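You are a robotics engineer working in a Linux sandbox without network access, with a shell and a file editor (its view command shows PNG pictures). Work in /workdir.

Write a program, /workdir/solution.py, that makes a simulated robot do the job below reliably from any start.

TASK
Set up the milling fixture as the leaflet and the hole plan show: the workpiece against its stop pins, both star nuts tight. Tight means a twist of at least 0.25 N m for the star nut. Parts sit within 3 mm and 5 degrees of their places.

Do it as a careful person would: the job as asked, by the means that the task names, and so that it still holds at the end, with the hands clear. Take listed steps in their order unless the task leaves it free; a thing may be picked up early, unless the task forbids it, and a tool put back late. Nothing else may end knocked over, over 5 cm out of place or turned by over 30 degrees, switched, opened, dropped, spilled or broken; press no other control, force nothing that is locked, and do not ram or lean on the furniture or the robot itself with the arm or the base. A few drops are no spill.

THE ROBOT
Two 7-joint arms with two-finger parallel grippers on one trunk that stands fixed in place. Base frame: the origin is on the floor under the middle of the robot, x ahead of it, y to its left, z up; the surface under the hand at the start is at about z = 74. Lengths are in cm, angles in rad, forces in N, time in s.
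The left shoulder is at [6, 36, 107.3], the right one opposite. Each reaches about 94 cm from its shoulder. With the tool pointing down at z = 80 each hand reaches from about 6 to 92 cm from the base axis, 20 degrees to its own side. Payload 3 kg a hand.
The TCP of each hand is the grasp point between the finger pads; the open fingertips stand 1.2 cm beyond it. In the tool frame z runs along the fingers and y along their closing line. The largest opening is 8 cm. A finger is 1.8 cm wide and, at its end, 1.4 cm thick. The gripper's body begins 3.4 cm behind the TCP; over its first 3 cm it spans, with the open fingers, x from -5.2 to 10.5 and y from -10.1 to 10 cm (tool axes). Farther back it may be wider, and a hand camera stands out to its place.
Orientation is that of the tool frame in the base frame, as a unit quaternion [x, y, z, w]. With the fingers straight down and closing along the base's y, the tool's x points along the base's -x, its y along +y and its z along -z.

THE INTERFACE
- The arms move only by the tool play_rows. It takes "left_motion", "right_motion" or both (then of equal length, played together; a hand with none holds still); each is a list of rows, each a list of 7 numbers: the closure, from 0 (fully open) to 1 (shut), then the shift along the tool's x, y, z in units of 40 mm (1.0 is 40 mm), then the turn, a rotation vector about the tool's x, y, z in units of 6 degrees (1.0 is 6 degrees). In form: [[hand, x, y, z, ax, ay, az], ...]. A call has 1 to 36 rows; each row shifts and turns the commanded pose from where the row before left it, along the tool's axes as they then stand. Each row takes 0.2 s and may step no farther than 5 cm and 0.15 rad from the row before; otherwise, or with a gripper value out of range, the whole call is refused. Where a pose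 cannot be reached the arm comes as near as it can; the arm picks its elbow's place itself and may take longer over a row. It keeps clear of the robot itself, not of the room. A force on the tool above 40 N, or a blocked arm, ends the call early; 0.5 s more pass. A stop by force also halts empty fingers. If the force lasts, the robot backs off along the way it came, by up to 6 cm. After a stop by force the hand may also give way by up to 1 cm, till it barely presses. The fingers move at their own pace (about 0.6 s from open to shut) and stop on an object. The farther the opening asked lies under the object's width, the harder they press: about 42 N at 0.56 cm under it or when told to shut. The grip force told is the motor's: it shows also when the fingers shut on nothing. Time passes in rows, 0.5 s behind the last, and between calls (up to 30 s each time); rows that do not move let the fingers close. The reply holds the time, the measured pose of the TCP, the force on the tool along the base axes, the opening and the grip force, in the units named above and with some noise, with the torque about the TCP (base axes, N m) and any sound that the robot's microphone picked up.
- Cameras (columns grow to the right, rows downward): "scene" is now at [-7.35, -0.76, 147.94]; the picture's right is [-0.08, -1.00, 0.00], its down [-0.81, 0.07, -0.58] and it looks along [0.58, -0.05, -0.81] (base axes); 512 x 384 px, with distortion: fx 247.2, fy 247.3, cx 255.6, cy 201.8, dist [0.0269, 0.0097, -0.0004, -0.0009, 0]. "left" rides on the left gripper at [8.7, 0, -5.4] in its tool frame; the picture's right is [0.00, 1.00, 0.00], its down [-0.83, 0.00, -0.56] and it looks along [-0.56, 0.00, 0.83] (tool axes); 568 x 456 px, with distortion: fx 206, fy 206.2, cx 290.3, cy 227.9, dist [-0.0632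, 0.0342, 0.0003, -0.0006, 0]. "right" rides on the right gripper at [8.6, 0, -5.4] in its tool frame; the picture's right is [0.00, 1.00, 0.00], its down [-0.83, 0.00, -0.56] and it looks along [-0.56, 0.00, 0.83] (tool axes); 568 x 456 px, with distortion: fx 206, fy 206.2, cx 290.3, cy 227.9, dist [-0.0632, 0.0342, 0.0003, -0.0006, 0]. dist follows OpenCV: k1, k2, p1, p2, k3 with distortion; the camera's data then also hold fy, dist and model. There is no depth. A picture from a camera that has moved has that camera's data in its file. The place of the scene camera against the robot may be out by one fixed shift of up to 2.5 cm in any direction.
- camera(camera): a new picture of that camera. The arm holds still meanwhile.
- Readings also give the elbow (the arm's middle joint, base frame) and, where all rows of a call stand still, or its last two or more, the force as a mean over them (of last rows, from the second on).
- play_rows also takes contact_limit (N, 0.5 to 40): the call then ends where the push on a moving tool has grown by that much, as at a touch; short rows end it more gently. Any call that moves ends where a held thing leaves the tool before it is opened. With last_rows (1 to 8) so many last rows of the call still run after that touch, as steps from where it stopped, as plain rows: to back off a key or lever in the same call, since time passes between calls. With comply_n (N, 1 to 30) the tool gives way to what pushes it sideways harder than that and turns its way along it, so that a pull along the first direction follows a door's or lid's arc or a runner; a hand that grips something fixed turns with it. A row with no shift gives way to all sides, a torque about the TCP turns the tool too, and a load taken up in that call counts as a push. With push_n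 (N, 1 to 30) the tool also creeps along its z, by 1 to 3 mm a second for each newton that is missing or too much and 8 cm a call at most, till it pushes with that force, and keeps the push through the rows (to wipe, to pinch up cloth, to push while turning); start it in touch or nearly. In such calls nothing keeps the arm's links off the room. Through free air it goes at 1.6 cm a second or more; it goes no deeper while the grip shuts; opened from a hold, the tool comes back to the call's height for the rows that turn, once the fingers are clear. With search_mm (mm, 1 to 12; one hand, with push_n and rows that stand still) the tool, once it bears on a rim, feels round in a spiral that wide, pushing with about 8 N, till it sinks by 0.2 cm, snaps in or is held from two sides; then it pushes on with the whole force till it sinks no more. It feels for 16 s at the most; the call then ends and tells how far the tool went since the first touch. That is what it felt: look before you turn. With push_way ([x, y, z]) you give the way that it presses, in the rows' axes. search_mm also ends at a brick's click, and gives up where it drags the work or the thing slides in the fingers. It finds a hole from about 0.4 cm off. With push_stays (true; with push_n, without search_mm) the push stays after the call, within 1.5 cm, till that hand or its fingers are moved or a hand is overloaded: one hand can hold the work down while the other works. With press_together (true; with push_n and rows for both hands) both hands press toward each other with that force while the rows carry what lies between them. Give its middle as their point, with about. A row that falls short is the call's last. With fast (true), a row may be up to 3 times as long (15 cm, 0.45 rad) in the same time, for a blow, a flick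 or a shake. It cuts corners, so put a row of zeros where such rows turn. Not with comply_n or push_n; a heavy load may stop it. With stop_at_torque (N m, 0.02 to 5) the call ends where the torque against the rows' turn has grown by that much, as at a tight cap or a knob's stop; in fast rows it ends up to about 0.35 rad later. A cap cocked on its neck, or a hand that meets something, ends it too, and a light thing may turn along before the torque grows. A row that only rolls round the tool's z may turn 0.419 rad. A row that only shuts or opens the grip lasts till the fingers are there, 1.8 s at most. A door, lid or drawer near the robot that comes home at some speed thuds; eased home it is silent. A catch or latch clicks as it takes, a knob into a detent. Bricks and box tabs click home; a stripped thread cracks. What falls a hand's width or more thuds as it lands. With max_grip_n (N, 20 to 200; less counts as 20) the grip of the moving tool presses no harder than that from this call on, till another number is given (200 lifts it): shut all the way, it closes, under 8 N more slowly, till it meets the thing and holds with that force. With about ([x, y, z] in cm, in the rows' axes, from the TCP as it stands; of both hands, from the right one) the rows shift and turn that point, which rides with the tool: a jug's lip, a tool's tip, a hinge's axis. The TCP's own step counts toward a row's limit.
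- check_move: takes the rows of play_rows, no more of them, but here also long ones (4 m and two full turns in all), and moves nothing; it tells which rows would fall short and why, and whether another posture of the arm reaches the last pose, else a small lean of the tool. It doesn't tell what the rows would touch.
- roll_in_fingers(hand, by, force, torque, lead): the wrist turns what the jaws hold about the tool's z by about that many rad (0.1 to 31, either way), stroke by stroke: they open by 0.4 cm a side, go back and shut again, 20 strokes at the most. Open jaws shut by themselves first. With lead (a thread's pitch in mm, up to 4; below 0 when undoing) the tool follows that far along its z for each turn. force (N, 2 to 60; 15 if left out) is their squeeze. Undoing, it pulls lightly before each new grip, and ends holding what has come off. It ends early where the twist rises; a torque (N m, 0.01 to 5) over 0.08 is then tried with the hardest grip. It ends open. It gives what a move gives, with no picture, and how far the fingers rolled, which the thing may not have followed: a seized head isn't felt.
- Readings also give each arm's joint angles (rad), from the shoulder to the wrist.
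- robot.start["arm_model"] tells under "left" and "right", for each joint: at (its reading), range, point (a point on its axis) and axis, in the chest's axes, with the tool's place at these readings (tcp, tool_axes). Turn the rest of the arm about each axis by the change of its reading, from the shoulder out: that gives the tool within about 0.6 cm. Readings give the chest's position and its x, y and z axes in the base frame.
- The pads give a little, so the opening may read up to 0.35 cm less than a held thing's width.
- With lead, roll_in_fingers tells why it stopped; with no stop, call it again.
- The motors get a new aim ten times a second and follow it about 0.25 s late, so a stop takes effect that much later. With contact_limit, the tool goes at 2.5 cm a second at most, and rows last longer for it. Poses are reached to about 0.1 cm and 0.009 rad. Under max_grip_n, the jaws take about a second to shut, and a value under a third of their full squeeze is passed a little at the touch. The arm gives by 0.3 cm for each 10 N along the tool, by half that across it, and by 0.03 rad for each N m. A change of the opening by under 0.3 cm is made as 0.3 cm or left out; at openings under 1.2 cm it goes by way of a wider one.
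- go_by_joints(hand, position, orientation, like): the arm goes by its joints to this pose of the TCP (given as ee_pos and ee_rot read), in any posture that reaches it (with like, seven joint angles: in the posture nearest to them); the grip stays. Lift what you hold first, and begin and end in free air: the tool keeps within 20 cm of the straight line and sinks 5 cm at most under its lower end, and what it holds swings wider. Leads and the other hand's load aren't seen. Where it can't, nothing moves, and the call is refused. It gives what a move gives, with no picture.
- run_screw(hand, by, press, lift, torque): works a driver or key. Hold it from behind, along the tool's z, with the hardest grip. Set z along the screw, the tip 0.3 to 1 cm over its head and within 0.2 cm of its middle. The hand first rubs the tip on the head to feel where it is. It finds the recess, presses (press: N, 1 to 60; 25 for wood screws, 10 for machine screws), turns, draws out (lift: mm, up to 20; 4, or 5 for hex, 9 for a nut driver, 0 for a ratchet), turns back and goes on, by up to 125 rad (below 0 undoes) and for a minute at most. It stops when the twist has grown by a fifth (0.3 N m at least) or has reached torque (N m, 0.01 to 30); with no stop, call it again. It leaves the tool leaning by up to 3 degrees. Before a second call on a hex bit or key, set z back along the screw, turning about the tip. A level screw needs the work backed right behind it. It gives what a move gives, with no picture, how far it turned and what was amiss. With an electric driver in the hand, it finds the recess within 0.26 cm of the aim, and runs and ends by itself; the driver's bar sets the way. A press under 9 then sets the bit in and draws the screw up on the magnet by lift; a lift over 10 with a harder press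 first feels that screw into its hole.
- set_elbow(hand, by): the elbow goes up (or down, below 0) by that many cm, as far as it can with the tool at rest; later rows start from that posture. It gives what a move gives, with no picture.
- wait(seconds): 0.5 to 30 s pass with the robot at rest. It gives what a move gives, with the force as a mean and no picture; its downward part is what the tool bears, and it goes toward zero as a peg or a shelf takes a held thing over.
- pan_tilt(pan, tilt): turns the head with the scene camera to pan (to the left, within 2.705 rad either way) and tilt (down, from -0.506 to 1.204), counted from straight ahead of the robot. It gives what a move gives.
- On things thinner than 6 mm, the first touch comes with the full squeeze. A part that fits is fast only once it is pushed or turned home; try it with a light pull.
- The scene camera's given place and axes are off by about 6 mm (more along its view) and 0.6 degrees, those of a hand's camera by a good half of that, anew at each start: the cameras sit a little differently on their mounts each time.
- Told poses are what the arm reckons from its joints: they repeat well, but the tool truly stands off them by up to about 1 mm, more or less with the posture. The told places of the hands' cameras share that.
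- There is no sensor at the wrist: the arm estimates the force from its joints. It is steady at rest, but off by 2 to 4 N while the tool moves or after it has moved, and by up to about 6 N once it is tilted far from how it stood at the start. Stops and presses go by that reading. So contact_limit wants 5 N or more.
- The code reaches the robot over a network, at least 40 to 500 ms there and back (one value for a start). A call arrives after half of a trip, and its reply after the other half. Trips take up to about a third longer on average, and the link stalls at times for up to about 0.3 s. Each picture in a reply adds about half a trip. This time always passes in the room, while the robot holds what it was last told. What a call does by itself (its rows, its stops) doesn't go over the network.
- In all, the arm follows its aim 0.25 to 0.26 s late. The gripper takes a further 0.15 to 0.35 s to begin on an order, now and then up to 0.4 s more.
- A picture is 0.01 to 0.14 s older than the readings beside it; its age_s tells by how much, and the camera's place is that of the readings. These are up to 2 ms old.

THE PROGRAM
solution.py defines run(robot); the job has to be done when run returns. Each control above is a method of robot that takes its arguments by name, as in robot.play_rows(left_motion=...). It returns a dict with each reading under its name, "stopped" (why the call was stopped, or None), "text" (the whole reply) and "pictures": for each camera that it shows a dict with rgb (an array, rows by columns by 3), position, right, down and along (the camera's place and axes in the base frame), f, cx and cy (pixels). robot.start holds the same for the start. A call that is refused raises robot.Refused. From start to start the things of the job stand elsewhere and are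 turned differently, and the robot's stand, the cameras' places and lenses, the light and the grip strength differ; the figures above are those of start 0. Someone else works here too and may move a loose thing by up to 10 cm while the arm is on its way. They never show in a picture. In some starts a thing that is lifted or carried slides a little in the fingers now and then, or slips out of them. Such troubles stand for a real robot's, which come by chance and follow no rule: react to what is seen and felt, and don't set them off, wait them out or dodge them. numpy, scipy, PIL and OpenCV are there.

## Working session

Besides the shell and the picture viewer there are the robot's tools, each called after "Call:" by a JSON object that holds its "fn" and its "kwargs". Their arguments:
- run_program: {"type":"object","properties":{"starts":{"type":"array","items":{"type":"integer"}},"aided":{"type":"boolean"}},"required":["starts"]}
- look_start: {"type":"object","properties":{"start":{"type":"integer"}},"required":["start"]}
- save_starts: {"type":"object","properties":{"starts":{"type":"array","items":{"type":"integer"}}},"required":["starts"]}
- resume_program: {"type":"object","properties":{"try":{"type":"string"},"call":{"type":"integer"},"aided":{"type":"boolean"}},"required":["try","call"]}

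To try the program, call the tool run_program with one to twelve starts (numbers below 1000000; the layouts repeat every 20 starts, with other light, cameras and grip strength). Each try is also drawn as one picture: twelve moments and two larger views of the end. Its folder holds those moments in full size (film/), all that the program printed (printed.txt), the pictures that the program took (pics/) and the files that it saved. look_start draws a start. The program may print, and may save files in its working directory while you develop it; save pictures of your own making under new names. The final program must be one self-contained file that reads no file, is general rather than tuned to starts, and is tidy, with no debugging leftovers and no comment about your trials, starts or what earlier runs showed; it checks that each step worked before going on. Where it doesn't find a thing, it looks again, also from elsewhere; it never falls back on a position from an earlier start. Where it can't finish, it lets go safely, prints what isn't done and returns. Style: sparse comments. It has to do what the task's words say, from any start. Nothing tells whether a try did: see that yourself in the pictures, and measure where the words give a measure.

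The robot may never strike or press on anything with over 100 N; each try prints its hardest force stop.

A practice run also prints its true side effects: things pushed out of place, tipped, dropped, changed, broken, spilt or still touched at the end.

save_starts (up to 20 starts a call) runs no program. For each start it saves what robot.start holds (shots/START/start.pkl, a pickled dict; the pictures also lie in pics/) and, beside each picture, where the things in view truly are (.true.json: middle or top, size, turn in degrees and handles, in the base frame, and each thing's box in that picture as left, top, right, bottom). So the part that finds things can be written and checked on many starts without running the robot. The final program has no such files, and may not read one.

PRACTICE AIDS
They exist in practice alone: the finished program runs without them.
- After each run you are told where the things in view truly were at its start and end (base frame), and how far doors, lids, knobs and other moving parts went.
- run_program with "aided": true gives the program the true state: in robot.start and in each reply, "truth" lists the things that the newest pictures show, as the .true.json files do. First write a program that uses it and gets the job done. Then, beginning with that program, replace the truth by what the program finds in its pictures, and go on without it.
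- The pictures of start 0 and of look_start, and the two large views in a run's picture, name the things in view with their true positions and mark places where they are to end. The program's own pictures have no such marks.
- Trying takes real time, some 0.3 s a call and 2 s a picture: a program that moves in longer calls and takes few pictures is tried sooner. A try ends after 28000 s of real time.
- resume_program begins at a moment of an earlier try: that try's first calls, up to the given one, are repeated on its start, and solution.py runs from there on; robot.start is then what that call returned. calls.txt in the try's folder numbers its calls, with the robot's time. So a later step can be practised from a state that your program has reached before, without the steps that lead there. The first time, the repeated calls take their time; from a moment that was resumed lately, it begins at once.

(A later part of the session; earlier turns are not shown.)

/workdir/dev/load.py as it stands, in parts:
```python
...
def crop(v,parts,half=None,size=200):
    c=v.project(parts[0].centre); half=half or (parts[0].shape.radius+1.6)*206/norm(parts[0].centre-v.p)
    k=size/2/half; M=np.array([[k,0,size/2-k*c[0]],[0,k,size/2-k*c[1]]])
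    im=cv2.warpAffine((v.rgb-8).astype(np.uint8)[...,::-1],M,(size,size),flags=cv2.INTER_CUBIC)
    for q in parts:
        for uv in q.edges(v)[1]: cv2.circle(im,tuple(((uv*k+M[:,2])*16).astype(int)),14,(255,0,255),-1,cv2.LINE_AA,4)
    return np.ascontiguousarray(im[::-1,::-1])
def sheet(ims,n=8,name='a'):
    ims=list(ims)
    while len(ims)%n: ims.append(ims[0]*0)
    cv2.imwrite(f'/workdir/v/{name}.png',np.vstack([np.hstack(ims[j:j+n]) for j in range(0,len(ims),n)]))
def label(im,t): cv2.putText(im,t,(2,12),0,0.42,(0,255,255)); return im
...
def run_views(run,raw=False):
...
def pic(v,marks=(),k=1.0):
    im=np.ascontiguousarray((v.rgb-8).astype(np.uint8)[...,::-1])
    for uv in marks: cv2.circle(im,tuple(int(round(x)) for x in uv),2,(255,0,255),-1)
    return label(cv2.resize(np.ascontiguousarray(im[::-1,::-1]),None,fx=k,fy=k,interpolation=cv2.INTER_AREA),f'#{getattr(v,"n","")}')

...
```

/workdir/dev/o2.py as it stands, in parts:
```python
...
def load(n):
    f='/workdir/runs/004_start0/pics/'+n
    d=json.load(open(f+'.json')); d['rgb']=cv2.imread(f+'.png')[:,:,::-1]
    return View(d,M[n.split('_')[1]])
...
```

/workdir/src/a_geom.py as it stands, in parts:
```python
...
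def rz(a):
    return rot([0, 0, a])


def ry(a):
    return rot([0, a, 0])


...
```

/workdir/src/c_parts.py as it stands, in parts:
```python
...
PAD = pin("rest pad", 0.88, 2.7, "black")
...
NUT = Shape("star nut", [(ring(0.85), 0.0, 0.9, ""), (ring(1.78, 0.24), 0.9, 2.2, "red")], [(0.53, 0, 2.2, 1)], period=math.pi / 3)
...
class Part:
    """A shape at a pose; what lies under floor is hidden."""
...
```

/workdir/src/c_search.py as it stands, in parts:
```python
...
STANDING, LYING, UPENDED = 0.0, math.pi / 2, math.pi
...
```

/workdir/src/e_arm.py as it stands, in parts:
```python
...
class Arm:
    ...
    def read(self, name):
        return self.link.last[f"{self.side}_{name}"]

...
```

Call:
{"fn": "run_program", "kwargs": {"starts": [42,43,45,46,47,50,51,52,53,54,55,57]}}

```text
start 42: the program ran to its end; ended at 1020 s after 467 calls; force stops 0; side effects: none; picture: runs/016_start42/film.png
truly, at the start (base frame, cm): rest pad middle [61.8, 20.7, 75.3], turned -34.0 degrees; rest pad middle [36.3, 30.8, 75.3], turned 14.0 degrees; rest pad middle [36.2, -3.6, 75.3], turned 134.0 degrees; stop pin middle [43.3, 33.4, 75.9], turned -165.0 degrees; stop pin middle [37.2, 22.3, 75.9], turned -68.0 degrees; stop pin middle [70.0, 31.5, 75.9], turned -106.0 degrees; heel post middle [43.9, 23.1, 76.3], turned -83.0 degrees; heel post middle [44.3, 44.4, 76.3], turned -15.0 degrees; datum ball middle [68.8, 13.6, 76.5], turned -68.0 degrees; tool setter middle [41.2, 5.2, 76.7], turned 180.0 degrees; aluminium workpiece middle [42.6, -30.6, 75.7], turned 72.0 degrees; strap clamp middle [54.6, -29.7, 74.6], turned 73.0 degrees; thick washer middle [62.0, -19.9, 74.4], turned -99.0 degrees; strap clamp middle [66.3, -43.4, 74.6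], turned -50.0 degrees; thick washer middle [39.0, -18.3, 74.4], turned -110.0 degrees; star nut middle [68.2, -29.9, 75.1], turned -124.0 degrees
truly, at the end (base frame, cm): rest pad middle [52.5, 0.0, 76.0], turned -80.0 degrees; rest pad middle [55.5, -6.0, 76.0], turned -108.0 degrees; stop pin middle [58.5, 6.0, 76.7], turned -180.0 degrees; stop pin middle [58.5, -6.0, 76.6], turned -135.0 degrees; stop pin middle [52.5, 9.1, 76.6], turned -135.0 degrees; heel post middle [55.5, -12.0, 77.0], turned -84.0 degrees; heel post middle [55.5, 12.0, 77.0], turned -103.0 degrees; datum ball middle [61.5, 12.0, 77.2], turned 127.0 degrees; tool setter middle [49.5, -9.0, 77.4], turned -135.0 degrees; aluminium workpiece middle [54.7, 0.0, 79.1], turned 90.0 degrees; strap clamp middle [55.6, 9.3, 79.8], turned 90.0 degrees; thick washer middle [55.6, 9.0, 80.8], turned -100.0 degrees; strap clamp middle [55.6, -9.3, 79.8], turned -89.0 degrees; thick washer middle [55.6, -9.0, 80.8], turned -108.0 degrees; star nut middle [55.5, -9.0, 82.3], turned -92.0 degrees; star nut middle [55.5, 9.0, 82.3], turned -162.0 degrees
the stop pin is not where it was; trying again
the right arm did not get through; trying again

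start 43: the program ran to its end; ended at 1048 s after 456 calls; force stops 1, the hardest at 40 N; side effects: none; picture: runs/016_start43/film.png
truly, at the start (base frame, cm): rest pad middle [64.5, 34.4, 75.3], turned 12.0 degrees; rest pad middle [37.3, 15.8, 75.3], turned 56.0 degrees; rest pad middle [38.7, 29.4, 75.3], turned 147.0 degrees; stop pin middle [61.8, 40.1, 75.9], turned 27.0 degrees; stop pin middle [50.7, 27.2, 76.4], turned -90.0 degrees; stop pin middle [67.8, 20.2, 75.9], turned 24.0 degrees; heel post middle [37.2, 42.4, 76.3], turned -15.0 degrees; heel post middle [37.0, 10.8, 76.3], turned 110.0 degrees; datum ball middle [45.0, 35.1, 76.5], turned -92.0 degrees; tool setter middle [63.5, 21.0, 75.3], turned -90.0 degrees; aluminium workpiece middle [44.8, -27.6, 75.7], turned 122.0 degrees; strap clamp middle [66.9, -23.8, 74.6], turned -87.0 degrees; thick washer middle [41.3, 5.2, 74.4], turned 143.0 degrees; strap clamp middle [58.4, -40.2, 74.6], turned -69.0 degrees; thick washer middle [51.9, -40.4, 74.4], turned -68.0 degrees; star nut middle [55.8, -23.7, 75.1], turned -144.0 degrees
truly, at the end (base frame, cm): rest pad middle [52.5, 0.0, 76.0], turned 12.0 degrees; rest pad middle [55.5, -6.0, 76.0], turned 41.0 degrees; stop pin middle [52.4, 9.0, 76.7], turned 27.0 degrees; stop pin middle [58.5, 6.0, 76.6], turned -104.0 degrees; stop pin middle [58.5, -6.0, 76.7], turned 55.0 degrees; heel post middle [55.5, -12.0, 77.0], turned -76.0 degrees; heel post middle [55.5, 12.0, 77.0], turned 110.0 degrees; datum ball middle [61.5, 12.0, 77.2], turned -77.0 degrees; tool setter middle [49.5, -9.0, 77.4], turned 180.0 degrees; aluminium workpiece middle [54.7, 0.1, 79.1], turned -90.0 degrees; strap clamp middle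 [55.5, -9.3, 79.8], turned -90.0 degrees; thick washer middle [55.5, -8.9, 80.8], turned 142.0 degrees; strap clamp middle [55.4, 9.4, 79.8], turned 90.0 degrees; thick washer middle [55.4, 9.0, 80.8], turned -69.0 degrees; star nut middle [55.5, 9.0, 82.3], turned -126.0 degrees; star nut middle [55.5, -9.0, 82.3], turned -152.0 degrees

start 45: the program ran to its end; ended at 1028 s after 434 calls; force stops 0; side effects: none; picture: runs/016_start45/film.png
truly, at the start (base frame, cm): rest pad middle [36.7, 18.2, 75.3], turned -174.0 degrees; rest pad middle [34.2, 9.1, 75.3], turned 107.0 degrees; rest pad middle [59.0, 33.8, 75.3], turned 70.0 degrees; stop pin middle [46.0, 35.6, 76.4], turned -90.0 degrees; stop pin middle [32.7, 17.8, 75.9], turned -101.0 degrees; stop pin middle [67.6, 28.6, 75.9], turned -146.0 degrees; heel post middle [32.8, 1.4, 76.3], turned 177.0 degrees; heel post middle [61.0, 42.3, 76.3], turned 82.0 degrees; datum ball middle [66.4, 18.3, 76.5], turned 169.0 degrees; tool setter middle [40.5, 31.3, 76.7], turned -2.0 degrees; aluminium workpiece middle [36.1, -40.9, 75.7], turned 102.0 degrees; strap clamp middle [35.2, -24.4, 74.6], turned 58.0 degrees; thick washer middle [60.5, -33.8, 74.4], turned 60.0 degrees; strap clamp middle [46.1, -25.2, 74.6], turned 88.0 degrees; thick washer middle [36.0, -7.4, 74.4], turned -14.0 degrees; star nut middle [54.1, -24.5, 75.1], turned 165.0 degrees
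truly, at the end (base frame, cm): rest pad middle [50.5, -6.0, 76.0], turned -114.0 degrees; rest pad middle [47.5, 0.0, 76.0], turned 71.0 degrees; stop pin middle [53.5, 6.0, 76.6], turned -104.0 degrees; stop pin middle [47.5, 9.1, 76.7], turned 81.0 degrees; stop pin middle [53.5, -6.0, 76.7], turned -117.0 degrees; heel post middle [50.5, 12.0, 77.0], turned 176.0 degrees; heel post middle [50.5, -12.0, 77.0], turned 8.0 degrees; datum ball middle [56.5, 12.0, 77.2], turned -11.0 degrees; tool setter middle [44.5, -9.0, 77.4], turned -152.0 degrees; aluminium workpiece middle [49.7, 0.1, 79.1], turned -90.0 degrees; strap clamp middle [50.4, 9.4, 79.8], turned 90.0 degrees; thick washer middle [50.4, 9.0, 80.8], turned 75.0 degrees; strap clamp middle [50.4, -9.3, 79.8], turned -90.0 degrees; thick washer middle [50.5, -8.9, 80.8], turned -14.0 degrees; star nut middle [50.5, 9.0, 82.3], turned -172.0 degrees; star nut middle [50.5, -9.0, 82.3], turned 59.0 degrees

start 46: the program ran to its end; ended at 857 s after 468 calls; force stops 0; side effects: none; picture: runs/016_start46/film.png
truly, at the start (base frame, cm): rest pad middle [73.1, 32.9, 75.3], turned 51.0 degrees; rest pad middle [75.4, 37.5, 75.3], turned 108.0 degrees; rest pad middle [70.6, 9.2, 75.3], turned 162.0 degrees; stop pin middle [53.1, 36.1, 75.9], turned -151.0 degrees; stop pin middle [55.1, 16.4, 75.9], turned -37.0 degrees; stop pin middle [66.3, 22.0, 76.4], turned -90.0 degrees; heel post middle [49.4, -4.1, 76.3], turned 175.0 degrees; heel post middle [49.8, 25.5, 76.3], turned -27.0 degrees; datum ball middle [47.8, 7.1, 76.5], turned -146.0 degrees; tool setter middle [48.1, 35.3, 76.7], turned 20.0 degrees; aluminium workpiece middle [51.8, -50.2, 75.7], turned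 144.0 degrees; strap clamp middle [50.8, -27.3, 74.6], turned 61.0 degrees; thick washer middle [56.4, -38.1, 74.4], turned -72.0 degrees; strap clamp middle [67.2, -30.7, 74.6], turned -36.0 degrees; thick washer middle [70.3, -55.0, 74.4], turned 153.0 degrees; star nut middle [67.1, -38.5, 75.1], turned 1.0 degrees
truly, at the end (base frame, cm): rest pad middle [65.5, -4.0, 76.0], turned -84.0 degrees; rest pad middle [62.5, -10.0, 76.0], turned 168.0 degrees; rest pad middle [65.5, -16.0, 76.0], turned 101.0 degrees; stop pin middle [68.5, -16.0, 76.6], turned -63.0 degrees; stop pin middle [62.5, -1.0, 76.6], turned 153.0 degrees; stop pin middle [68.5, -4.0, 76.6], turned -106.0 degrees; heel post middle [65.5, 2.0, 77.0], turned 160.0 degrees; heel post middle [65.5, -22.0, 77.0], turned -27.0 degrees; datum ball middle [47.8, 7.1, 76.5], turned -146.0 degrees; tool setter middle [48.1, 35.3, 76.7], turned 20.0 degrees; aluminium workpiece middle [64.7, -9.9, 79.1], turned -90.0 degrees; strap clamp middle [65.4, -0.6, 79.8], turned 90.0 degrees; thick washer middle [65.4, -19.0, 80.8], turned -73.0 degrees; strap clamp middle [65.5, -19.3, 79.8], turned -90.0 degrees; thick washer middle [65.4, -1.0, 80.8], turned 153.0 degrees; star nut middle [61.8, -38.8, 75.8], turned 76.0 degrees
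the star nut slipped out; trying again
the star nut is not where it was; trying again
the star nut is not where it was; trying again
the star nut is not where it was; trying again
the star nut is not where it was; trying again
the star nut is not where it was; trying again
the star nut is not where it was; trying again
Stopped: the star nut could not be put in. Not done: star nut C8, tool setter A8, datum ball E1

start 47: the program ran to its end; ended at 785 s after 441 calls; force stops 0; side effects: none; picture: runs/016_start47/film.png
truly, at the start (base frame, cm): rest pad middle [45.2, 23.5, 75.3], turned 8.0 degrees; rest pad middle [40.3, 5.9, 75.3], turned -11.0 degrees; rest pad middle [40.2, -3.3, 75.3], turned 15.0 degrees; stop pin middle [39.4, 25.2, 75.9], turned 123.0 degrees; stop pin middle [45.0, 13.4, 75.9], turned 174.0 degrees; stop pin middle [64.2, 10.3, 75.9], turned -105.0 degrees; heel post middle [66.4, 23.9, 76.3], turned 98.0 degrees; heel post middle [40.4, -10.8, 76.3], turned 72.0 degrees; datum ball middle [47.2, 35.1, 76.5], turned -103.0 degrees; tool setter middle [40.3, 36.4, 76.7], turned 84.0 degrees; aluminium workpiece middle [44.1, -48.7, 75.7], turned 91.0 degrees; strap clamp middle [67.7, -25.5, 74.6], turned -91.0 degrees; thick washer middle [41.9, -36.3, 74.4], turned -52.0 degrees; strap clamp middle [53.8, -37.3, 74.6], turned 118.0 degrees; thick washer middle [70.1, -55.8, 74.4], turned -31.0 degrees; star nut middle [55.5, -52.4, 75.1], turned 161.0 degrees
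truly, at the end (base frame, cm): rest pad middle [55.5, -9.0, 76.0], turned -101.0 degrees; rest pad middle [52.5, -15.0, 76.0], turned 16.0 degrees; stop pin middle [58.6, -21.0, 76.7], turned 122.0 degrees; stop pin middle [52.5, -5.9, 76.7], turned -166.0 degrees; heel post middle [55.5, -27.0, 77.0], turned 143.0 degrees; heel post middle [55.5, -3.0, 77.0], turned 42.0 degrees; datum ball middle [47.2, 35.1, 76.5], turned -103.0 degrees; tool setter middle [40.3, 36.4, 76.7], turned 84.0 degrees; aluminium workpiece middle [54.7, -14.9, 79.1], turned 90.0 degrees; strap clamp middle [71.1, -21.3, 74.6], turned -95.0 degrees; thick washer middle [41.9, -36.3, 74.4], turned -52.0 degrees; strap clamp middle [55.4, -5.7, 79.8], turned 90.0 degrees; thick washer middle [70.1, -55.8, 74.4], turned -31.0 degrees; star nut middle [55.5, -52.4, 75.1], turned 161.0 degrees; star nut middle [66.4, -48.9, 75.1], turned 44.0 degrees
Stopped: the strap clamp could not be put in. Not done: strap clamp C8, washer C2, washer C8, star nut C2, star nut C8, tool setter A8, datum ball E1

start 50: the program ran to its end; ended at 1041 s after 495 calls; force stops 0; side effects: none; picture: runs/016_start50/film.png
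truly, at the start (base frame, cm): rest pad middle [28.7, 14.8, 75.3], turned 105.0 degrees; rest pad middle [27.2, -4.4, 75.3], turned 173.0 degrees; rest pad middle [27.4, 9.3, 75.3], turned 146.0 degrees; stop pin middle [52.8, 31.4, 75.9], turned 143.0 degrees; stop pin middle [40.7, 12.2, 76.4], turned -90.0 degrees; stop pin middle [54.1, 13.4, 75.9], turned -66.0 degrees; heel post middle [51.8, 22.2, 76.3], turned -86.0 degrees; heel post middle [28.0, 1.2, 76.3], turned 177.0 degrees; datum ball middle [52.1, 9.2, 76.5], turned -169.0 degrees; tool setter middle [32.7, -6.5, 76.7], turned -180.0 degrees; aluminium workpiece middle [35.6, -48.1, 75.7], turned 98.0 degrees; strap clamp middle [52.1, -43.1, 74.6], turned -148.0 degrees; thick washer middle [29.1, -13.8, 74.4], turned 47.0 degrees; strap clamp middle [29.2, -23.3, 74.6], turned -134.0 degrees; thick washer middle [37.4, -34.0, 74.4], turned 5.0 degrees; star nut middle [54.9, -57.1, 75.1], turned -113.0 degrees
truly, at the end (base frame, cm): rest pad middle [45.5, -9.0, 76.0], turned 135.0 degrees; rest pad middle [42.5, -15.0, 76.0], turned 173.0 degrees; rest pad middle [45.5, -21.0, 76.0], turned 153.0 degrees; stop pin middle [48.5, -21.0, 76.6], turned 157.0 degrees; stop pin middle [42.5, -5.9, 76.7], turned 27.0 degrees; stop pin middle [48.5, -9.0, 76.6], turned -141.0 degrees; heel post middle [45.5, -27.0, 77.0], turned -86.0 degrees; heel post middle [45.5, -3.0, 77.0], turned 177.0 degrees; datum ball middle [51.5, -3.0, 77.2], turned 175.0 degrees; tool setter middle [39.5, -24.0, 77.4], turned -29.0 degrees; aluminium workpiece middle [44.7, -14.9, 79.1], turned -90.0 degrees; strap clamp middle [45.4, -24.3, 79.8], turned -90.0 degrees; thick washer middle [45.5, -24.0, 80.8],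 turned 69.0 degrees; strap clamp middle [45.6, -5.7, 79.8], turned 90.0 degrees; thick washer middle [45.6, -6.0, 80.8], turned 5.0 degrees; star nut middle [45.5, -24.0, 82.3], turned -85.0 degrees
the rest pad slipped out; trying again
the washer slipped out; trying again
the star nut slipped out; trying again

start 51: the program ran to its end; ended at 1023 s after 495 calls; force stops 0; side effects: none; picture: runs/016_start51/film.png
truly, at the start (base frame, cm): rest pad middle [58.7, 3.6, 75.3], turned 149.0 degrees; rest pad middle [31.0, 1.6, 75.3], turned 12.0 degrees; rest pad middle [58.2, 9.9, 75.3], turned 167.0 degrees; stop pin middle [36.3, 9.4, 75.9], turned -92.0 degrees; stop pin middle [45.7, 12.2, 76.4], turned -90.0 degrees; stop pin middle [51.3, 17.0, 76.4], turned -90.0 degrees; heel post middle [55.9, 19.1, 76.3], turned 129.0 degrees; heel post middle [30.7, -3.8, 76.3], turned -6.0 degrees; datum ball middle [37.9, 5.1, 76.5], turned 47.0 degrees; tool setter middle [35.5, 26.3, 76.7], turned 33.0 degrees; aluminium workpiece middle [40.8, -40.9, 75.7], turned 104.0 degrees; strap clamp middle [61.0, -39.5, 74.6], turned -78.0 degrees; thick washer middle [48.9, -33.5, 74.4], turned -111.0 degrees; strap clamp middle [35.2, -57.5, 74.6], turned 36.0 degrees; thick washer middle [33.9, -28.3, 74.4], turned 164.0 degrees; star nut middle [50.9, -43.3, 75.1], turned 120.0 degrees
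truly, at the end (base frame, cm): rest pad middle [47.5, -15.0, 76.0], turned 105.0 degrees; rest pad middle [50.5, -21.0, 76.0], turned -145.0 degrees; rest pad middle [50.5, -9.0, 76.0], turned 107.0 degrees; stop pin middle [47.5, -5.9, 76.7], turned -102.0 degrees; stop pin middle [53.5, -9.0, 76.6], turned -117.0 degrees; heel post middle [50.5, -26.9, 77.0], turned 174.0 degrees; heel post middle [50.5, -3.0, 77.0], turned -6.0 degrees; datum ball middle [56.5, -3.0, 77.2], turned -142.0 degrees; tool setter middle [44.5, -24.0, 77.4], turned -146.0 degrees; aluminium workpiece middle [49.7, -14.9, 79.1], turned 90.0 degrees; strap clamp middle [50.4, -24.3, 79.8], turned -90.0 degrees; thick washer middle [50.5, -23.9, 80.8], turned -108.0 degrees; strap clamp middle [50.5, -5.7, 79.8], turned 89.0 degrees; thick washer middle [50.5, -6.0, 80.8], turned 164.0 degrees; star nut middle [50.5, -6.0, 82.3], turned 149.0 degrees; star nut middle [50.5, -24.0, 82.3], turned 125.0 degrees
the rest pad slipped out; trying again
the fingers missed the rest pad; trying again

start 52: the program ran to its end; ended at 1026 s after 424 calls; force stops 0; side effects: none; picture: runs/016_start52/film.png
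truly, at the start (base frame, cm): rest pad middle [64.3, 23.4, 75.3], turned -113.0 degrees; rest pad middle [43.4, 37.7, 75.3], turned 86.0 degrees; rest pad middle [62.8, 19.3, 75.3], turned 43.0 degrees; stop pin middle [41.6, 31.0, 75.9], turned 172.0 degrees; stop pin middle [57.4, 30.1, 76.4], turned 174.0 degrees; stop pin middle [55.2, 19.8, 75.9], turned 138.0 degrees; heel post middle [41.1, 9.9, 76.3], turned -108.0 degrees; heel post middle [43.8, 42.3, 76.3], turned 123.0 degrees; datum ball middle [67.1, 44.0, 76.5], turned -159.0 degrees; tool setter middle [64.5, 37.1, 76.7], turned 25.0 degrees; aluminium workpiece middle [41.2, -37.9, 75.7], turned 83.0 degrees; strap clamp middle [40.5, -13.4, 74.6], turned 61.0 degrees; thick washer middle [66.9, -35.2, 74.4], turned -96.0 degrees; strap clamp middle [54.2, -26.7, 74.6], turned 115.0 degrees; thick washer middle [39.1, -5.3, 74.4], turned -95.0 degrees; star nut middle [53.0, -45.9, 75.1], turned 133.0 degrees
truly, at the end (base frame, cm): rest pad middle [52.5, 0.0, 76.0], turned -128.0 degrees; rest pad middle [55.5, -6.0, 76.0], turned -140.0 degrees; stop pin middle [58.5, 6.0, 76.6], turned 153.0 degrees; stop pin middle [52.5, 9.0, 76.6], turned 128.0 degrees; stop pin middle [58.5, -6.0, 76.6], turned -176.0 degrees; heel post middle [55.5, 12.0, 77.0], turned -108.0 degrees; heel post middle [55.5, -12.0, 77.0], turned 48.0 degrees; datum ball middle [61.5, 12.0, 77.2], turned 50.0 degrees; tool setter middle [49.5, -9.0, 77.4], turned -125.0 degrees; aluminium workpiece middle [54.7, 0.0, 79.1], turned 90.0 degrees; strap clamp middle [55.6, 9.3, 79.8], turned 89.0 degrees; thick washer middle [55.6, -9.0, 80.8], turned -96.0 degrees; strap clamp middle [55.5, -9.4, 79.8], turned -90.0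 degrees; thick washer middle [55.5, 8.9, 80.8], turned -95.0 degrees; star nut middle [55.5, 9.0, 82.3], turned 164.0 degrees; star nut middle [55.5, -9.0, 82.3], turned -92.0 degrees

start 53: the program ran to its end; ended at 979 s after 416 calls; force stops 0; side effects: none; picture: runs/016_start53/film.png
truly, at the start (base frame, cm): rest pad middle [58.2, 24.9, 75.3], turned -3.0 degrees; rest pad middle [32.5, 50.5, 75.3], turned -99.0 degrees; rest pad middle [32.1, 3.9, 75.3], turned 109.0 degrees; stop pin middle [36.1, 39.4, 75.9], turned 36.0 degrees; stop pin middle [37.8, 21.8, 75.9], turned -3.0 degrees; stop pin middle [60.0, 36.1, 75.9], turned 178.0 degrees; heel post middle [57.1, 45.3, 76.3], turned 47.0 degrees; heel post middle [38.8, 48.4, 76.3], turned 84.0 degrees; datum ball middle [52.3, 52.2, 76.5], turned -39.0 degrees; tool setter middle [60.9, 29.3, 76.7], turned 140.0 degrees; aluminium workpiece middle [34.8, -20.0, 75.7], turned -91.0 degrees; strap clamp middle [54.1, -19.0, 74.6], turned -1.0 degrees; thick washer middle [35.1, -5.2, 74.4], turned -76.0 degrees; strap clamp middle [43.9, -23.3, 74.6], turned 166.0 degrees; thick washer middle [40.1, -31.7, 74.4], turned -149.0 degrees; star nut middle [53.5, -31.7, 75.1], turned 84.0 degrees
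truly, at the end (base frame, cm): rest pad middle [50.5, -1.0, 76.0], turned 21.0 degrees; stop pin middle [53.5, -1.0, 76.7], turned 81.0 degrees; stop pin middle [53.5, 11.0, 76.6], turned -18.0 degrees; stop pin middle [47.5, 14.0, 76.7], turned 117.0 degrees; heel post middle [50.5, 17.0, 77.0], turned 47.0 degrees; heel post middle [50.5, -7.0, 77.0], turned 84.0 degrees; datum ball middle [56.5, 17.0, 77.2], turned -99.0 degrees; tool setter middle [44.5, -4.0, 77.4], turned -10.0 degrees; aluminium workpiece middle [49.7, 5.1, 79.1], turned -90.0 degrees; strap clamp middle [50.5, 14.2, 79.8], turned 90.0 degrees; thick washer middle [50.4, 14.0, 80.8], turned -76.0 degrees; strap clamp middle [50.4, -4.2, 79.8], turned -90.0 degrees; thick washer middle [50.4, -3.9, 80.8], turned -150.0 degrees; star nut middle [50.5, 14.0, 82.3], turned 121.0 degrees; star nut middle [50.5, -4.0, 82.3], turned -77.0 degrees; pin stand middle [48.5, 37.0, 75.0], turned -90.0 degrees

start 54: the program ran to its end; ended at 1236 s after 532 calls; force stops 0; side effects: none; picture: runs/016_start54/film.png
truly, at the start (base frame, cm): rest pad middle [77.6, 12.8, 75.3], turned 175.0 degrees; rest pad middle [79.7, 35.8, 75.3], turned -95.0 degrees; rest pad middle [56.7, -9.7, 75.3], turned -97.0 degrees; stop pin middle [65.7, 21.8, 76.4], turned -90.0 degrees; stop pin middle [65.7, 12.2, 76.4], turned -90.0 degrees; stop pin middle [76.0, 19.1, 75.9], turned 108.0 degrees; heel post middle [53.0, 28.3, 76.3], turned -60.0 degrees; heel post middle [53.5, 11.4, 76.3], turned 82.0 degrees; datum ball middle [76.4, 6.4, 76.5], turned -21.0 degrees; tool setter middle [57.4, 22.0, 76.7], turned 161.0 degrees; aluminium workpiece middle [62.4, -50.1, 75.7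], turned -97.0 degrees; strap clamp middle [61.4, -37.7, 74.6], turned -4.0 degrees; thick washer middle [55.2, -55.2, 74.4], turned 129.0 degrees; strap clamp middle [80.4, -57.3, 74.6], turned 80.0 degrees; thick washer middle [80.0, -46.8, 74.4], turned 22.0 degrees; star nut middle [72.9, -48.1, 75.1], turned -11.0 degrees
truly, at the end (base frame, cm): rest pad middle [67.5, -15.0, 76.0], turned -155.0 degrees; stop pin middle [67.5, -6.0, 76.7], turned -153.0 degrees; heel post middle [70.5, -27.0, 77.0], turned -60.0 degrees; heel post middle [70.5, -3.0, 77.0], turned 81.0 degrees; datum ball middle [76.5, -3.0, 77.2], turned 144.0 degrees; tool setter middle [64.5, -24.0, 77.4], turned 161.0 degrees; aluminium workpiece middle [69.7, -14.9, 79.1], turned -90.0 degrees; strap clamp middle [70.6, -5.7, 79.8], turned 91.0 degrees; thick washer middle [70.5, -6.0, 80.8], turned 131.0 degrees; strap clamp middle [70.5, -24.4, 79.8], turned -90.0 degrees; thick washer middle [70.5, -24.0, 80.8], turned 39.0 degrees; star nut middle [70.5, -6.0, 82.3], turned 15.0 degrees; star nut middle [70.5, -24.0, 82.3], turned 73.0 degrees
the strap clamp slipped out; trying again
the washer slipped out; trying again
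the star nut is not where it was; trying again

start 55: the program ran to its end; ended at 1083 s after 430 calls; force stops 0; side effects: none; picture: runs/016_start55/film.png
truly, at the start (base frame, cm): rest pad middle [43.8, 16.8, 75.3], turned -23.0 degrees; rest pad middle [43.7, 27.5, 75.3], turned 111.0 degrees; rest pad middle [36.4, 28.1, 75.3], turned -50.0 degrees; stop pin middle [35.9, 32.1, 75.9], turned 88.0 degrees; stop pin middle [50.7, 27.2, 76.4], turned -90.0 degrees; stop pin middle [62.5, 34.8, 75.9], turned -131.0 degrees; heel post middle [36.8, 12.4, 76.3], turned -55.0 degrees; heel post middle [66.0, 25.3, 76.3], turned 63.0 degrees; datum ball middle [42.2, 32.9, 76.5], turned -11.0 degrees; tool setter middle [61.0, 23.3, 76.7], turned 103.0 degrees; aluminium workpiece middle [40.2, -31.5, 75.7], turned -90.0 degrees; strap clamp middle [51.6, -37.6, 74.6], turned 0.0 degrees; thick washer middle [67.8, -33.0, 74.4], turned -62.0 degrees; strap clamp middle [50.5, -47.8, 74.6], turned 111.0 degrees; thick washer middle [51.9, -22.5, 74.4], turned 113.0 degrees; star nut middle [64.2, -24.1, 75.1], turned 9.0 degrees
truly, at the end (base frame, cm): rest pad middle [52.5, 0.0, 76.0], turned 112.0 degrees; rest pad middle [55.5, -6.0, 76.0], turned 85.0 degrees; stop pin middle [58.5, -6.0, 76.7], turned 117.0 degrees; stop pin middle [58.5, 6.0, 76.6], turned -104.0 degrees; stop pin middle [52.5, 9.0, 76.6], turned -174.0 degrees; heel post middle [55.5, 12.0, 77.0], turned -55.0 degrees; heel post middle [55.5, -12.0, 77.0], turned -42.0 degrees; datum ball middle [61.5, 12.0, 77.2], turned -56.0 degrees; tool setter middle [49.5, -9.0, 77.4], turned -47.0 degrees; aluminium workpiece middle [54.7, 0.1, 79.1], turned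 -90.0 degrees; strap clamp middle [55.4, 9.3, 79.8], turned 90.0 degrees; thick washer middle [55.4, 9.0, 80.8], turned -63.0 degrees; strap clamp middle [55.4, -9.2, 79.8], turned -90.0 degrees; thick washer middle [55.4, -9.0, 80.8], turned 112.0 degrees; star nut middle [55.5, 9.0, 82.3], turned 45.0 degrees; star nut middle [55.5, -9.0, 82.3], turned 134.0 degrees

start 57: the program ran to its end; ended at 979 s after 448 calls; force stops 0; side effects: none; picture: runs/016_start57/film.png
truly, at the start (base frame, cm): rest pad middle [66.3, 45.8, 75.3], turned 95.0 degrees; rest pad middle [65.7, 21.7, 75.3], turned -77.0 degrees; rest pad middle [43.2, 27.7, 75.3], turned 152.0 degrees; stop pin middle [45.2, 43.3, 75.9], turned -83.0 degrees; stop pin middle [45.3, 36.6, 75.9], turned -11.0 degrees; stop pin middle [66.8, 28.6, 75.9], turned -23.0 degrees; heel post middle [38.2, 8.3, 76.3], turned -160.0 degrees; heel post middle [37.1, 13.1, 76.3], turned 66.0 degrees; datum ball middle [43.3, 12.6, 76.5], turned 102.0 degrees; tool setter middle [37.8, 32.2, 76.7], turned 51.0 degrees; aluminium workpiece middle [41.4, -31.6, 75.7], turned -111.0 degrees; strap clamp middle [40.8, -7.6, 74.6], turned -37.0 degrees; thick washer middle [60.4, -44.9, 74.4], turned -85.0 degrees; strap clamp middle [60.3, -22.7, 74.6], turned 84.0 degrees; thick washer middle [59.4, -40.5, 74.4], turned -82.0 degrees; star nut middle [52.8, -28.8, 75.1], turned -30.0 degrees
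truly, at the end (base frame, cm): rest pad middle [52.5, 0.0, 76.0], turned 95.0 degrees; rest pad middle [55.5, -6.0, 76.0], turned 118.0 degrees; stop pin middle [58.5, -6.0, 76.6], turned -63.0 degrees; stop pin middle [58.5, 6.0, 76.6], turned 18.0 degrees; stop pin middle [52.5, 9.0, 76.6], turned -54.0 degrees; heel post middle [55.5, 12.0, 77.0], turned -160.0 degrees; heel post middle [55.5, -12.0, 77.0], turned 22.0 degrees; datum ball middle [61.5, 12.0, 77.2], turned 102.0 degrees; tool setter middle [49.5, -9.0, 77.4], turned -99.0 degrees; aluminium workpiece middle [54.7, 0.1, 79.1], turned -90.0 degrees; strap clamp middle [55.5, -9.3, 79.8], turned -90.0 degrees; thick washer middle [55.5, -9.0, 80.8], turned -85.0 degrees; strap clamp middle [55.4, 9.2, 79.8], turned 89.0 degrees; thick washer middle [55.5, 8.9, 80.8], turned -82.0 degrees; star nut middle [55.5, 9.0, 82.3], turned 2.0 degrees; star nut middle [55.5, -9.0, 82.3], turned -15.0 degrees
the stop pin is not where it was; trying again
```

```bash
cd /workdir; W=200 ./why 016_start46 'nut slipped' 4 14; grep -A4 'update' runs/016_start46/log.txt | grep 'star nut' | tail -8; echo; W=200 ./why 016_start47 '> drag' 4 24
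```

```text
 674.5 shut_on R(y1 l0) 3.43 <star nut [0.06 -0.00 2.28] t180 h180 s0.00 e0.00> <star nut [0.02 -0.01 2.27] t180 h180 s0.00 e0.81>
 674.5 > run_down right <star nut [65.40 -19.03 81.25] t0 h0 s0.00 e0.00>
 674.5 > lower right <star nut [65.40 -19.03 82.25] t0 h0 s0.00 e0.00> 0.00 True
 675.8 right {} (67.02 -38.63 81.25) (-0.20 1.00 -0.70) w 1.62 stopped in row 2 (right hand): the held thing left the tool;
!! the star nut slipped out; trying again
 677.0 > hunt right [67.02 -38.60 81.26]
 690.2 update (#106 #107 #108 #109) True 
 690.2 > pick right <star nut [62.78 -39.76 76.03] t90 h-104 s0.56 e0.62r> grip([-0.30 0.00 0.40] c-0.40 False) <star nut [62.78 -39.76 76.03] t90 h-104 s0.00 e0.00> 2.55
 693.5 track (#110) <star nut [62.83 -39.78 76.03] t90 h-111 s0.14 e0.44r>
 699.2 track (#110 #111) None
!! the star nut is not where it was; trying again
 700.3 > hunt right [63.15 -39.77 76.41]
 717.7 update (#112 #113 #114 #115) True 
 717.7 > pick right <star nut [62.78 -39.78 76.05] t90 h-105 s0.51 e0.58r> grip([-0.30 0.00 0.40] c-0.40 False) <star nut [62.78 -39.78 76.05] t90 h-105 s0.00 e0.00> 2.59
 720.9 track (#116) <star nut [62.84 -39.78 76.05] t90 h-111 s0.13 e0.43r>
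 726.7 track (#116 #117) None
!! the star nut is not where it was; trying again
 727.9 > hunt right [63.17 -39.82 76.44]
 744.7 update (#118 #119 #120 #121) True 
          <star nut [62.75 -39.79 76.05] t90 h-106 s0.49 e0.56r>
 772.7 > pick right <star nut [62.75 -39.79 76.05] t90 h-106 s0.49 e0.56r> grip([-0.30 0.00 0.40] c-0.40 False) <star nut [62.75 -39.79 76.05] t90 h-106 s0.00 e0.00> 2.69
          <star nut [62.58 -40.19 76.00] t90 h75 s0.48 e0.51r>
 799.9 > pick right <star nut [62.58 -40.19 76.00] t90 h75 s0.48 e0.51r> grip([0.30 0.00 0.40] c-0.30 False) <star nut [62.58 -40.19 76.00] t90 h-105 s0.00 e0.00> 2.15
          <star nut [62.71 -39.79 76.06] t90 h-107 s0.50 e0.58r>
 824.0 > pick right <star nut [62.71 -39.79 76.06] t90 h-107 s0.50 e0.58r> grip([-0.30 0.00 0.40] c-0.40 False) <star nut [62.71 -39.79 76.06] t90 h-107 s0.00 e0.00> 2.80
          <star nut [62.81 -38.99 76.05] t90 h-106 s0.48 e0.55r>
!! Stopped: the star nut could not be put in. Not done: star nut C8, tool setter A8, datum ball E1

 397.9 right {contact_limit:7.00} (55.45 -5.99 80.54) (1.10 1.00 -2.30) w 2.77 stopped in row 17 (right hand): the force on the tool change
 397.9 lower <strap clamp [55.49 -5.96 79.21] t0 h90 s0.00 e0.00> R(y90 l0) q (0.01 0.61 0.52 2.08 -0.53 0.58 -0.67)
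 401.5 at_goal True <strap clamp [55.51 -6.04 79.21] t0 h90 s0.67 e0.72> [-0.07 -0.02 -0.01]
 401.5 > install <strap clamp [55.58 -24.02 79.22] t0 h-90 s0.00 e0.00>
 401.5 > drag <strap clamp [67.77 -25.24 73.99] t0 h-91 s0.72 e0.81r>
 409.2 right {contact_limit:7.00} (68.54 -25.30 76.70) (-0.20 2.30 1.10) w 0.00 stopped in row 14 (right hand): the force on the tool change
 411.1 right {push_n:6.00 push_way:(-0.39 -0.00 0.92)} (71.08 -26.82 76.27) (-1.90 1.00 0.10) w 0.00 
 412.0 > hunt right [70.37 -26.74 74.59]
 425.4 update (#79 #80 #81 #82) True 
 425.4 > drag <strap clamp [68.48 -25.68 73.99] t0 h-93 s0.73 e0.74r>
 434.7 right {contact_limit:7.00} (69.30 -25.70 76.70) (0.00 0.70 -1.00) w 0.00 stopped in row 14 (right hand): the force on the tool change
 436.8 right {push_n:6.00 push_way:(-0.39 0.00 0.92)} (71.47 -27.70 76.62) (-2.50 3.50 6.20) w 0.00 
 437.8 > hunt right [70.60 -27.80 74.59]
 451.2 update (#83 #84 #85 #86) True 
 451.2 > drag <strap clamp [70.09 -27.35 74.00] t0 h-94 s0.76 e0.76r>
 459.9 right {contact_limit:7.00} (70.08 -27.42 76.46) (0.50 0.80 -1.50) w 0.00 stopped in row 14 (right hand): the force on the tool change
 462.0 right {push_n:6.00 push_way:(-0.00 0.00 1.00)} (70.91 -24.61 76.45) (-1.90 -1.50 6.20) w 0.00 
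 462.9 > hunt right [70.86 -24.45 74.60]
 476.8 update (#87 #88 #89 #90) True 
 476.8 > drag <strap clamp [70.93 -24.59 73.99] t0 h-94 s0.76 e0.77r>
 483.5 right {contact_limit:7.00} (70.34 -24.01 76.73) (0.80 -0.20 -0.20) w 0.00 stopped in row 14 (right hand): the force on the tool change
 485.4 right {push_n:6.00 push_way:(-0.39 0.00 0.92)} (70.37 -21.08 76.71) (1.00 -3.60 6.30) w 0.00 
 486.2 > hunt right [70.93 -21.59 74.59]
 503.0 update (#91 #92 #93 #94) True 
 503.0 > drag <strap clamp [70.94 -22.06 73.99] t0 h-94 s0.75 e0.76r>
 510.0 right {contact_limit:7.00} (70.20 -21.87 76.71) (0.70 1.20 -0.50) w 0.00 stopped in row 14 (right hand): the force on the tool change
 511.9 right {push_n:6.00 push_way:(-0.39 -0.00 0.92)} (70.26 -24.83 76.68) (-0.40 -0.30 7.60) w 0.00 
 512.7 > hunt right [70.94 -25.06 74.59]
 530.3 update (#95 #96 #97 #98) True 
```

```bash
cd /workdir && W=260 ./why 016_start42 'did not get' 6 3; echo; W=230 ./why 016_start43 '40 N' 12 8; echo; W=200 ./why 016_start51 'pad slipped' 3 32
```

```text
 422.2 > pick right <strap clamp [54.60 -30.04 73.98] t0 h73 s0.77 e0.84r> grip([0.00 0.00 1.45] c0.00 True) <strap clamp [54.60 -30.04 73.98] t0 h73 s0.00 e0.00> 2.05
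 431.9 track (#83) <strap clamp [54.61 -29.93 73.97] t0 h74 s0.77 e0.83r>
 437.0 track (#83 #84) <strap clamp [54.60 -29.94 73.96] t0 h74 s0.73 e0.79r>
 439.2 shut_on R(y74 l0) 2.77 <strap clamp [0.01 -0.00 1.42] t180 h180 s0.00 e0.00> <strap clamp [-0.00 -0.03 1.42] t180 h180 s0.00 e0.64>
 439.2 > lower right <strap clamp [55.56 9.01 79.18] t0 h90 s0.00 e0.00> 3.00 True
 444.1 right {} (55.62 7.92 86.00) (-0.10 -0.30 -0.70) w 2.77 right hand out of reach, approached as far as the arm can:row 14 (row 14: joint 1 at its end (1 is at the shoulder); short by 1.2 cm and 0.017 rad)
!! the right arm did not get through; trying again
 444.1 > set_down right <strap clamp [55.56 9.01 79.18] t0 h90 s0.00 e0.00>
 444.1 > lower right <strap clamp [47.57 -22.00 73.98] t0 h90 s0.00 e0.00> 0.00 False
 447.8 slide #86 [0.01 -0.05 -0.03] 0.15 0.70


 132.2 shut_on R(y75 l0) 1.70 <rest pad [-0.03 -0.00 2.93] t180 h180 s0.00 e0.00> <rest pad [-0.09 0.04 2.93] t180 h180 s0.00 e0.55>
 132.2 > lower right <rest pad [47.46 -14.97 74.67] t0 h75 s0.00 e0.00> 1.50 True
 134.6 right {} (35.66 -3.09 81.07) (-1.60 1.30 0.80) w 0.00 stopped in row 3 (right hand): the held thing left the tool;
!! the rest pad slipped out; trying again
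 135.8 > hunt right [35.71 -3.13 81.13]
 149.7 update (#28 #29 #30 #31) True 
 149.7 > pick right <rest pad [58.66 3.64 73.97] t0 h2 s0.69 e0.81r> grip([0.00 0.00 2.95] c0.00 True) <rest pad [58.66 3.64 73.97] t0 h0 s0.00 e0.00> 0.88
 159.6 track (#32) <rest pad [58.70 3.63 73.97] t0 h1 s0.68 e0.79r>
 164.5 track (#32 #33) <rest pad [58.72 3.64 73.98] t0 h2 s0.76 e0.82r>
 165.8 shut_on R(y-0 l0) 1.70 <rest pad [-0.03 -0.00 2.89] t180 h180 s0.00 e0.00> <rest pad [-0.08 0.03 2.87] t180 h180 s0.00 e0.61>
 165.8 > lower right <rest pad [47.46 -14.97 74.67] t0 h-45 s0.00 e0.00> 1.50 True
 169.7 slide #35 [-0.01 0.00 0.02] -0.31 0.77
 171.5 slide #36 [-0.02 0.00 0.02] -0.20 0.79
 177.7 right {contact_limit:7.00} (47.44 -14.91 77.49) (-1.40 0.00 1.40) w 1.70 stopped in row 11 (right hand): the force on the tool change
 177.7 lower <rest pad [47.51 -14.97 74.66] t0 h-45 s0.00 e0.00> R(y-45 l0) q (0.20 0.41 0.22 2.47 -0.31 0.28 1.48)
 181.1 at_goal True <rest pad [47.47 -14.95 74.67] t0 h-91 s0.82 e0.85> [0.01 0.02 -0.00]
 181.1 > install <rest pad [50.46 -20.97 74.67] t0 h-90 s0.00 e0.00>
 181.1 > pick right <rest pad [29.12 3.29 75.98] t171 h-179 s0.52 e0.65> grip([0.00 0.00 -0.05] c0.00 False) <rest pad [29.12 3.29 75.98] t171 h143 s0.00 e0.00> 1.13
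 184.4 track (#38) <rest pad [29.15 3.28 76.00] t169 h-180 s0.53 e0.66>
 189.6 track (#38 #39) <rest pad [29.14 3.27 76.03] t170 h-177 s0.48 e0.60>
!! the fingers missed the rest pad; trying again
 192.4 > hunt right [29.14 3.26 75.95]
 204.2 update (#40 #41 #42 #43) True 
 204.2 > pick right <rest pad [28.86 3.47 76.66] t180 h180 s0.70 e0.81r> grip([0.00 0.00 -0.05] c0.00 False) <rest pad [28.86 3.47 76.66] t180 h-118 s0.00 e0.00> 3.00
 216.7 > untwist
 222.8 go_by_joints right {position:(29.87 -64.01 98.26) orientation:(0.00 1.00 -0.00 -0.00) like:(-0.86 0.10 0.00 2.40 0.00 0.60 -0.86)} (29.89 -63.98 98.30) (-0.60 -0.30 -0.90) w 7.99 
 227.4 track (#44) <rest pad [28.80 3.43 76.66] t180 h179 s0.55 e0.69r>
 233.9 track (#44 #45) <rest pad [28.81 3.46 76.66] t180 h178 s0.62 e0.76r>
 235.3 shut_on R(y62 l0) 0.89 <rest pad [0.02 -0.00 -0.01] t0 h-0 s0.00 e0.00> <rest pad [-0.04 0.06 -0.05] t1 h-0 s0.00 e0.56>
 235.3 > hand_over right
 242.3 slide #47 [-0.00 -0.05 -0.00] 0.92 0.65
 253.1 shut_on R(y-104 l90) 1.70 <rest pad [-0.06 0.00 2.90] t180 h180 s0.00 e0.00> <rest pad [-0.04 0.00 2.93] t180 h180 s0.00 e0.65>
 264.9 > untwist
 269.7 go_by_joints right {position:(29.83 -63.94 98.23) orientation:(0.00 1.00 -0.00 -0.00) like:(-0.86 0.10 0.00 2.40 0.00 0.60 -0.85)} (29.78 -63.94 98.26) (-0.30 1.10 -2.00) w 3.40 
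 269.7 > set_down left <rest pad [50.46 -20.97 74.67] t0 h-90 s0.00 e0.00>
 269.7 > lower left <rest pad [44.46 36.00 73.97] t0 h-90 s0.00 e0.00> 0.00 False
```

```bash
cd /workdir && grep -n 'force on the tool passed\|passed its' runs/016_start43/log.txt | cut -c1-200; W=230 ./why 016_start43 'passed its' 10 10;  echo; W=220 ./why 016_start51 '> set_down left' 0 26 | tail -24; grep -c . runs/016_start51/log.txt; grep -h untwist runs/016*/log.txt | wc -l
cat > dev/t21.py <<'EOF'
exec(open('/workdir/dev/load.py').read())
V,S=run_views('016_start46')
q=Part(NUT,[62.78,-39.76,76.03],rz(math.radians(-104))@ry(LYING),74)
ims=[label(crop(V[i],[q],size=240),f'#{i}') for i in range(106,112)]
V,S=run_views('016_start51')
q=Part(PAD,[29.12,3.29,75.98],rz(math.radians(-179))@ry(math.radians(171)),74)
ims+=[label(crop(V[i],[q],size=240),f'#{i}') for i in (28,29,30,31,38,39)]
V,S=run_views('016_start47')
ims+=[cv2.resize(pic(V[i])[0:456,56:512],(240,240),interpolation=cv2.INTER_AREA) for i in (5,7,79,80,81,82)]
sheet(ims,6)
EOF
python3 dev/t21.py
```

```text
269: 773.3      play_rows right {contact_limit:7.00} (55.48 -8.92 84.62) (1.00 -2.00 0.10) w 3.39 stopped in row 4 (right hand): the force on the tool passed 

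 278.6 left {contact_limit:7.00} (44.50 36.04 76.94) (-1.40 1.40 1.70) w 1.70 TOUCH r5
 278.6 lower <rest pad [44.45 36.01 73.98] t0 h-90 s0.00 e0.00> R(y-90 l0) q (0.45 0.34 -0.30 2.69 0.67 0.16 -2.07)
 281.6 > pick left <rest pad [44.46 36.00 73.97] t0 h-90 s0.54 e0.00r> grip([-0.78 0.00 3.04] c0.25 True) <rest pad [44.46 36.00 73.97] t0 h-90 s0.00 e0.00> 3.00
 284.4 track (#52) <rest pad [44.40 36.18 73.97] t0 h-90 s0.69 e0.79r>
 289.6 track (#52 #53) <rest pad [44.40 36.15 73.98] t0 h-91 s0.72 e0.80r>
 291.0 shut_on R(y-90 l14) 1.70 <rest pad [-0.83 -0.00 3.05] t166 h-180 s0.00 e0.00> <rest pad [-0.87 -0.03 3.04] t165 h-180 s0.00 e0.73>
 291.0 > lower left <rest pad [50.46 -20.97 74.67] t0 h60 s0.00 e0.00> 1.50 True
 297.0 slide #55 [-0.01 0.05 -0.01] -0.84 0.79
 300.7 slide #56 [-0.02 0.07 0.01] -0.50 0.78
 305.5 left {contact_limit:7.00} (50.50 -20.99 77.89) (-1.50 0.60 2.70) w 1.70 TOUCH r11
 305.5 lower <rest pad [50.47 -20.91 74.67] t0 h60 s0.00 e0.00> R(y60 l14) q (1.20 0.96 -0.41 1.46 0.81 0.83 1.44)
 309.1 at_goal True <rest pad [50.44 -20.93 74.67] t0 h-90 s0.78 e0.81> [-0.01 0.04 -0.00]
 309.1 > install <stop pin [47.46 -5.97 74.67] t0 h-90 s0.00 e0.00>
 309.1 > pick left <stop pin [45.67 12.25 74.46] t0 h4 s0.76 e0.76r> grip([0.71 0.00 3.48] c0.20 True) <stop pin [45.67 12.25 74.46] t0 h15 s0.00 e0.00> 2.44
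 313.9 track (#58) <stop pin [45.74 12.27 74.47] t0 h4 s0.55 e0.58r>
 319.0 track (#58 #59) <stop pin [45.75 12.27 74.49] t0 h6 s0.66 e0.69r>
 320.4 shut_on R(y15 l11) 2.02 <stop pin [0.65 -0.00 3.58] t169 h180 s0.00 e0.00> <stop pin [0.51 0.02 3.44] t169 h180 s0.00 e0.43>
 321.3 > lower left <stop pin [47.46 -5.97 74.67] t0 h0 s0.00 e0.00> 1.50 True
 324.4 slide #61 [0.06 -0.01 0.02] 1.83 0.47 SLID [0.06 0.00 0.13] 0.74 0.76
 327.9 slide #62 [-0.00 0.03 -0.04] -0.08 0.64
 332.7 left {contact_limit:7.00} (47.52 -5.98 78.38) (-0.30 0.30 1.90) w 2.02 TOUCH r11
 332.7 lower <stop pin [47.52 -5.93 74.54] t0 h-0 s0.00 e0.00> R(y-0 l12) q (1.30 0.65 -0.44 2.13 0.30 0.30 0.66)
 336.3 at_goal True <stop pin [47.44 -5.92 74.67] t0 h-91 s0.53 e0.56> [-0.02 0.04 0.00]
 336.3 > install <stop pin [53.46 -8.97 74.67] t0 h-90 s0.00 e0.00>
363
8
```

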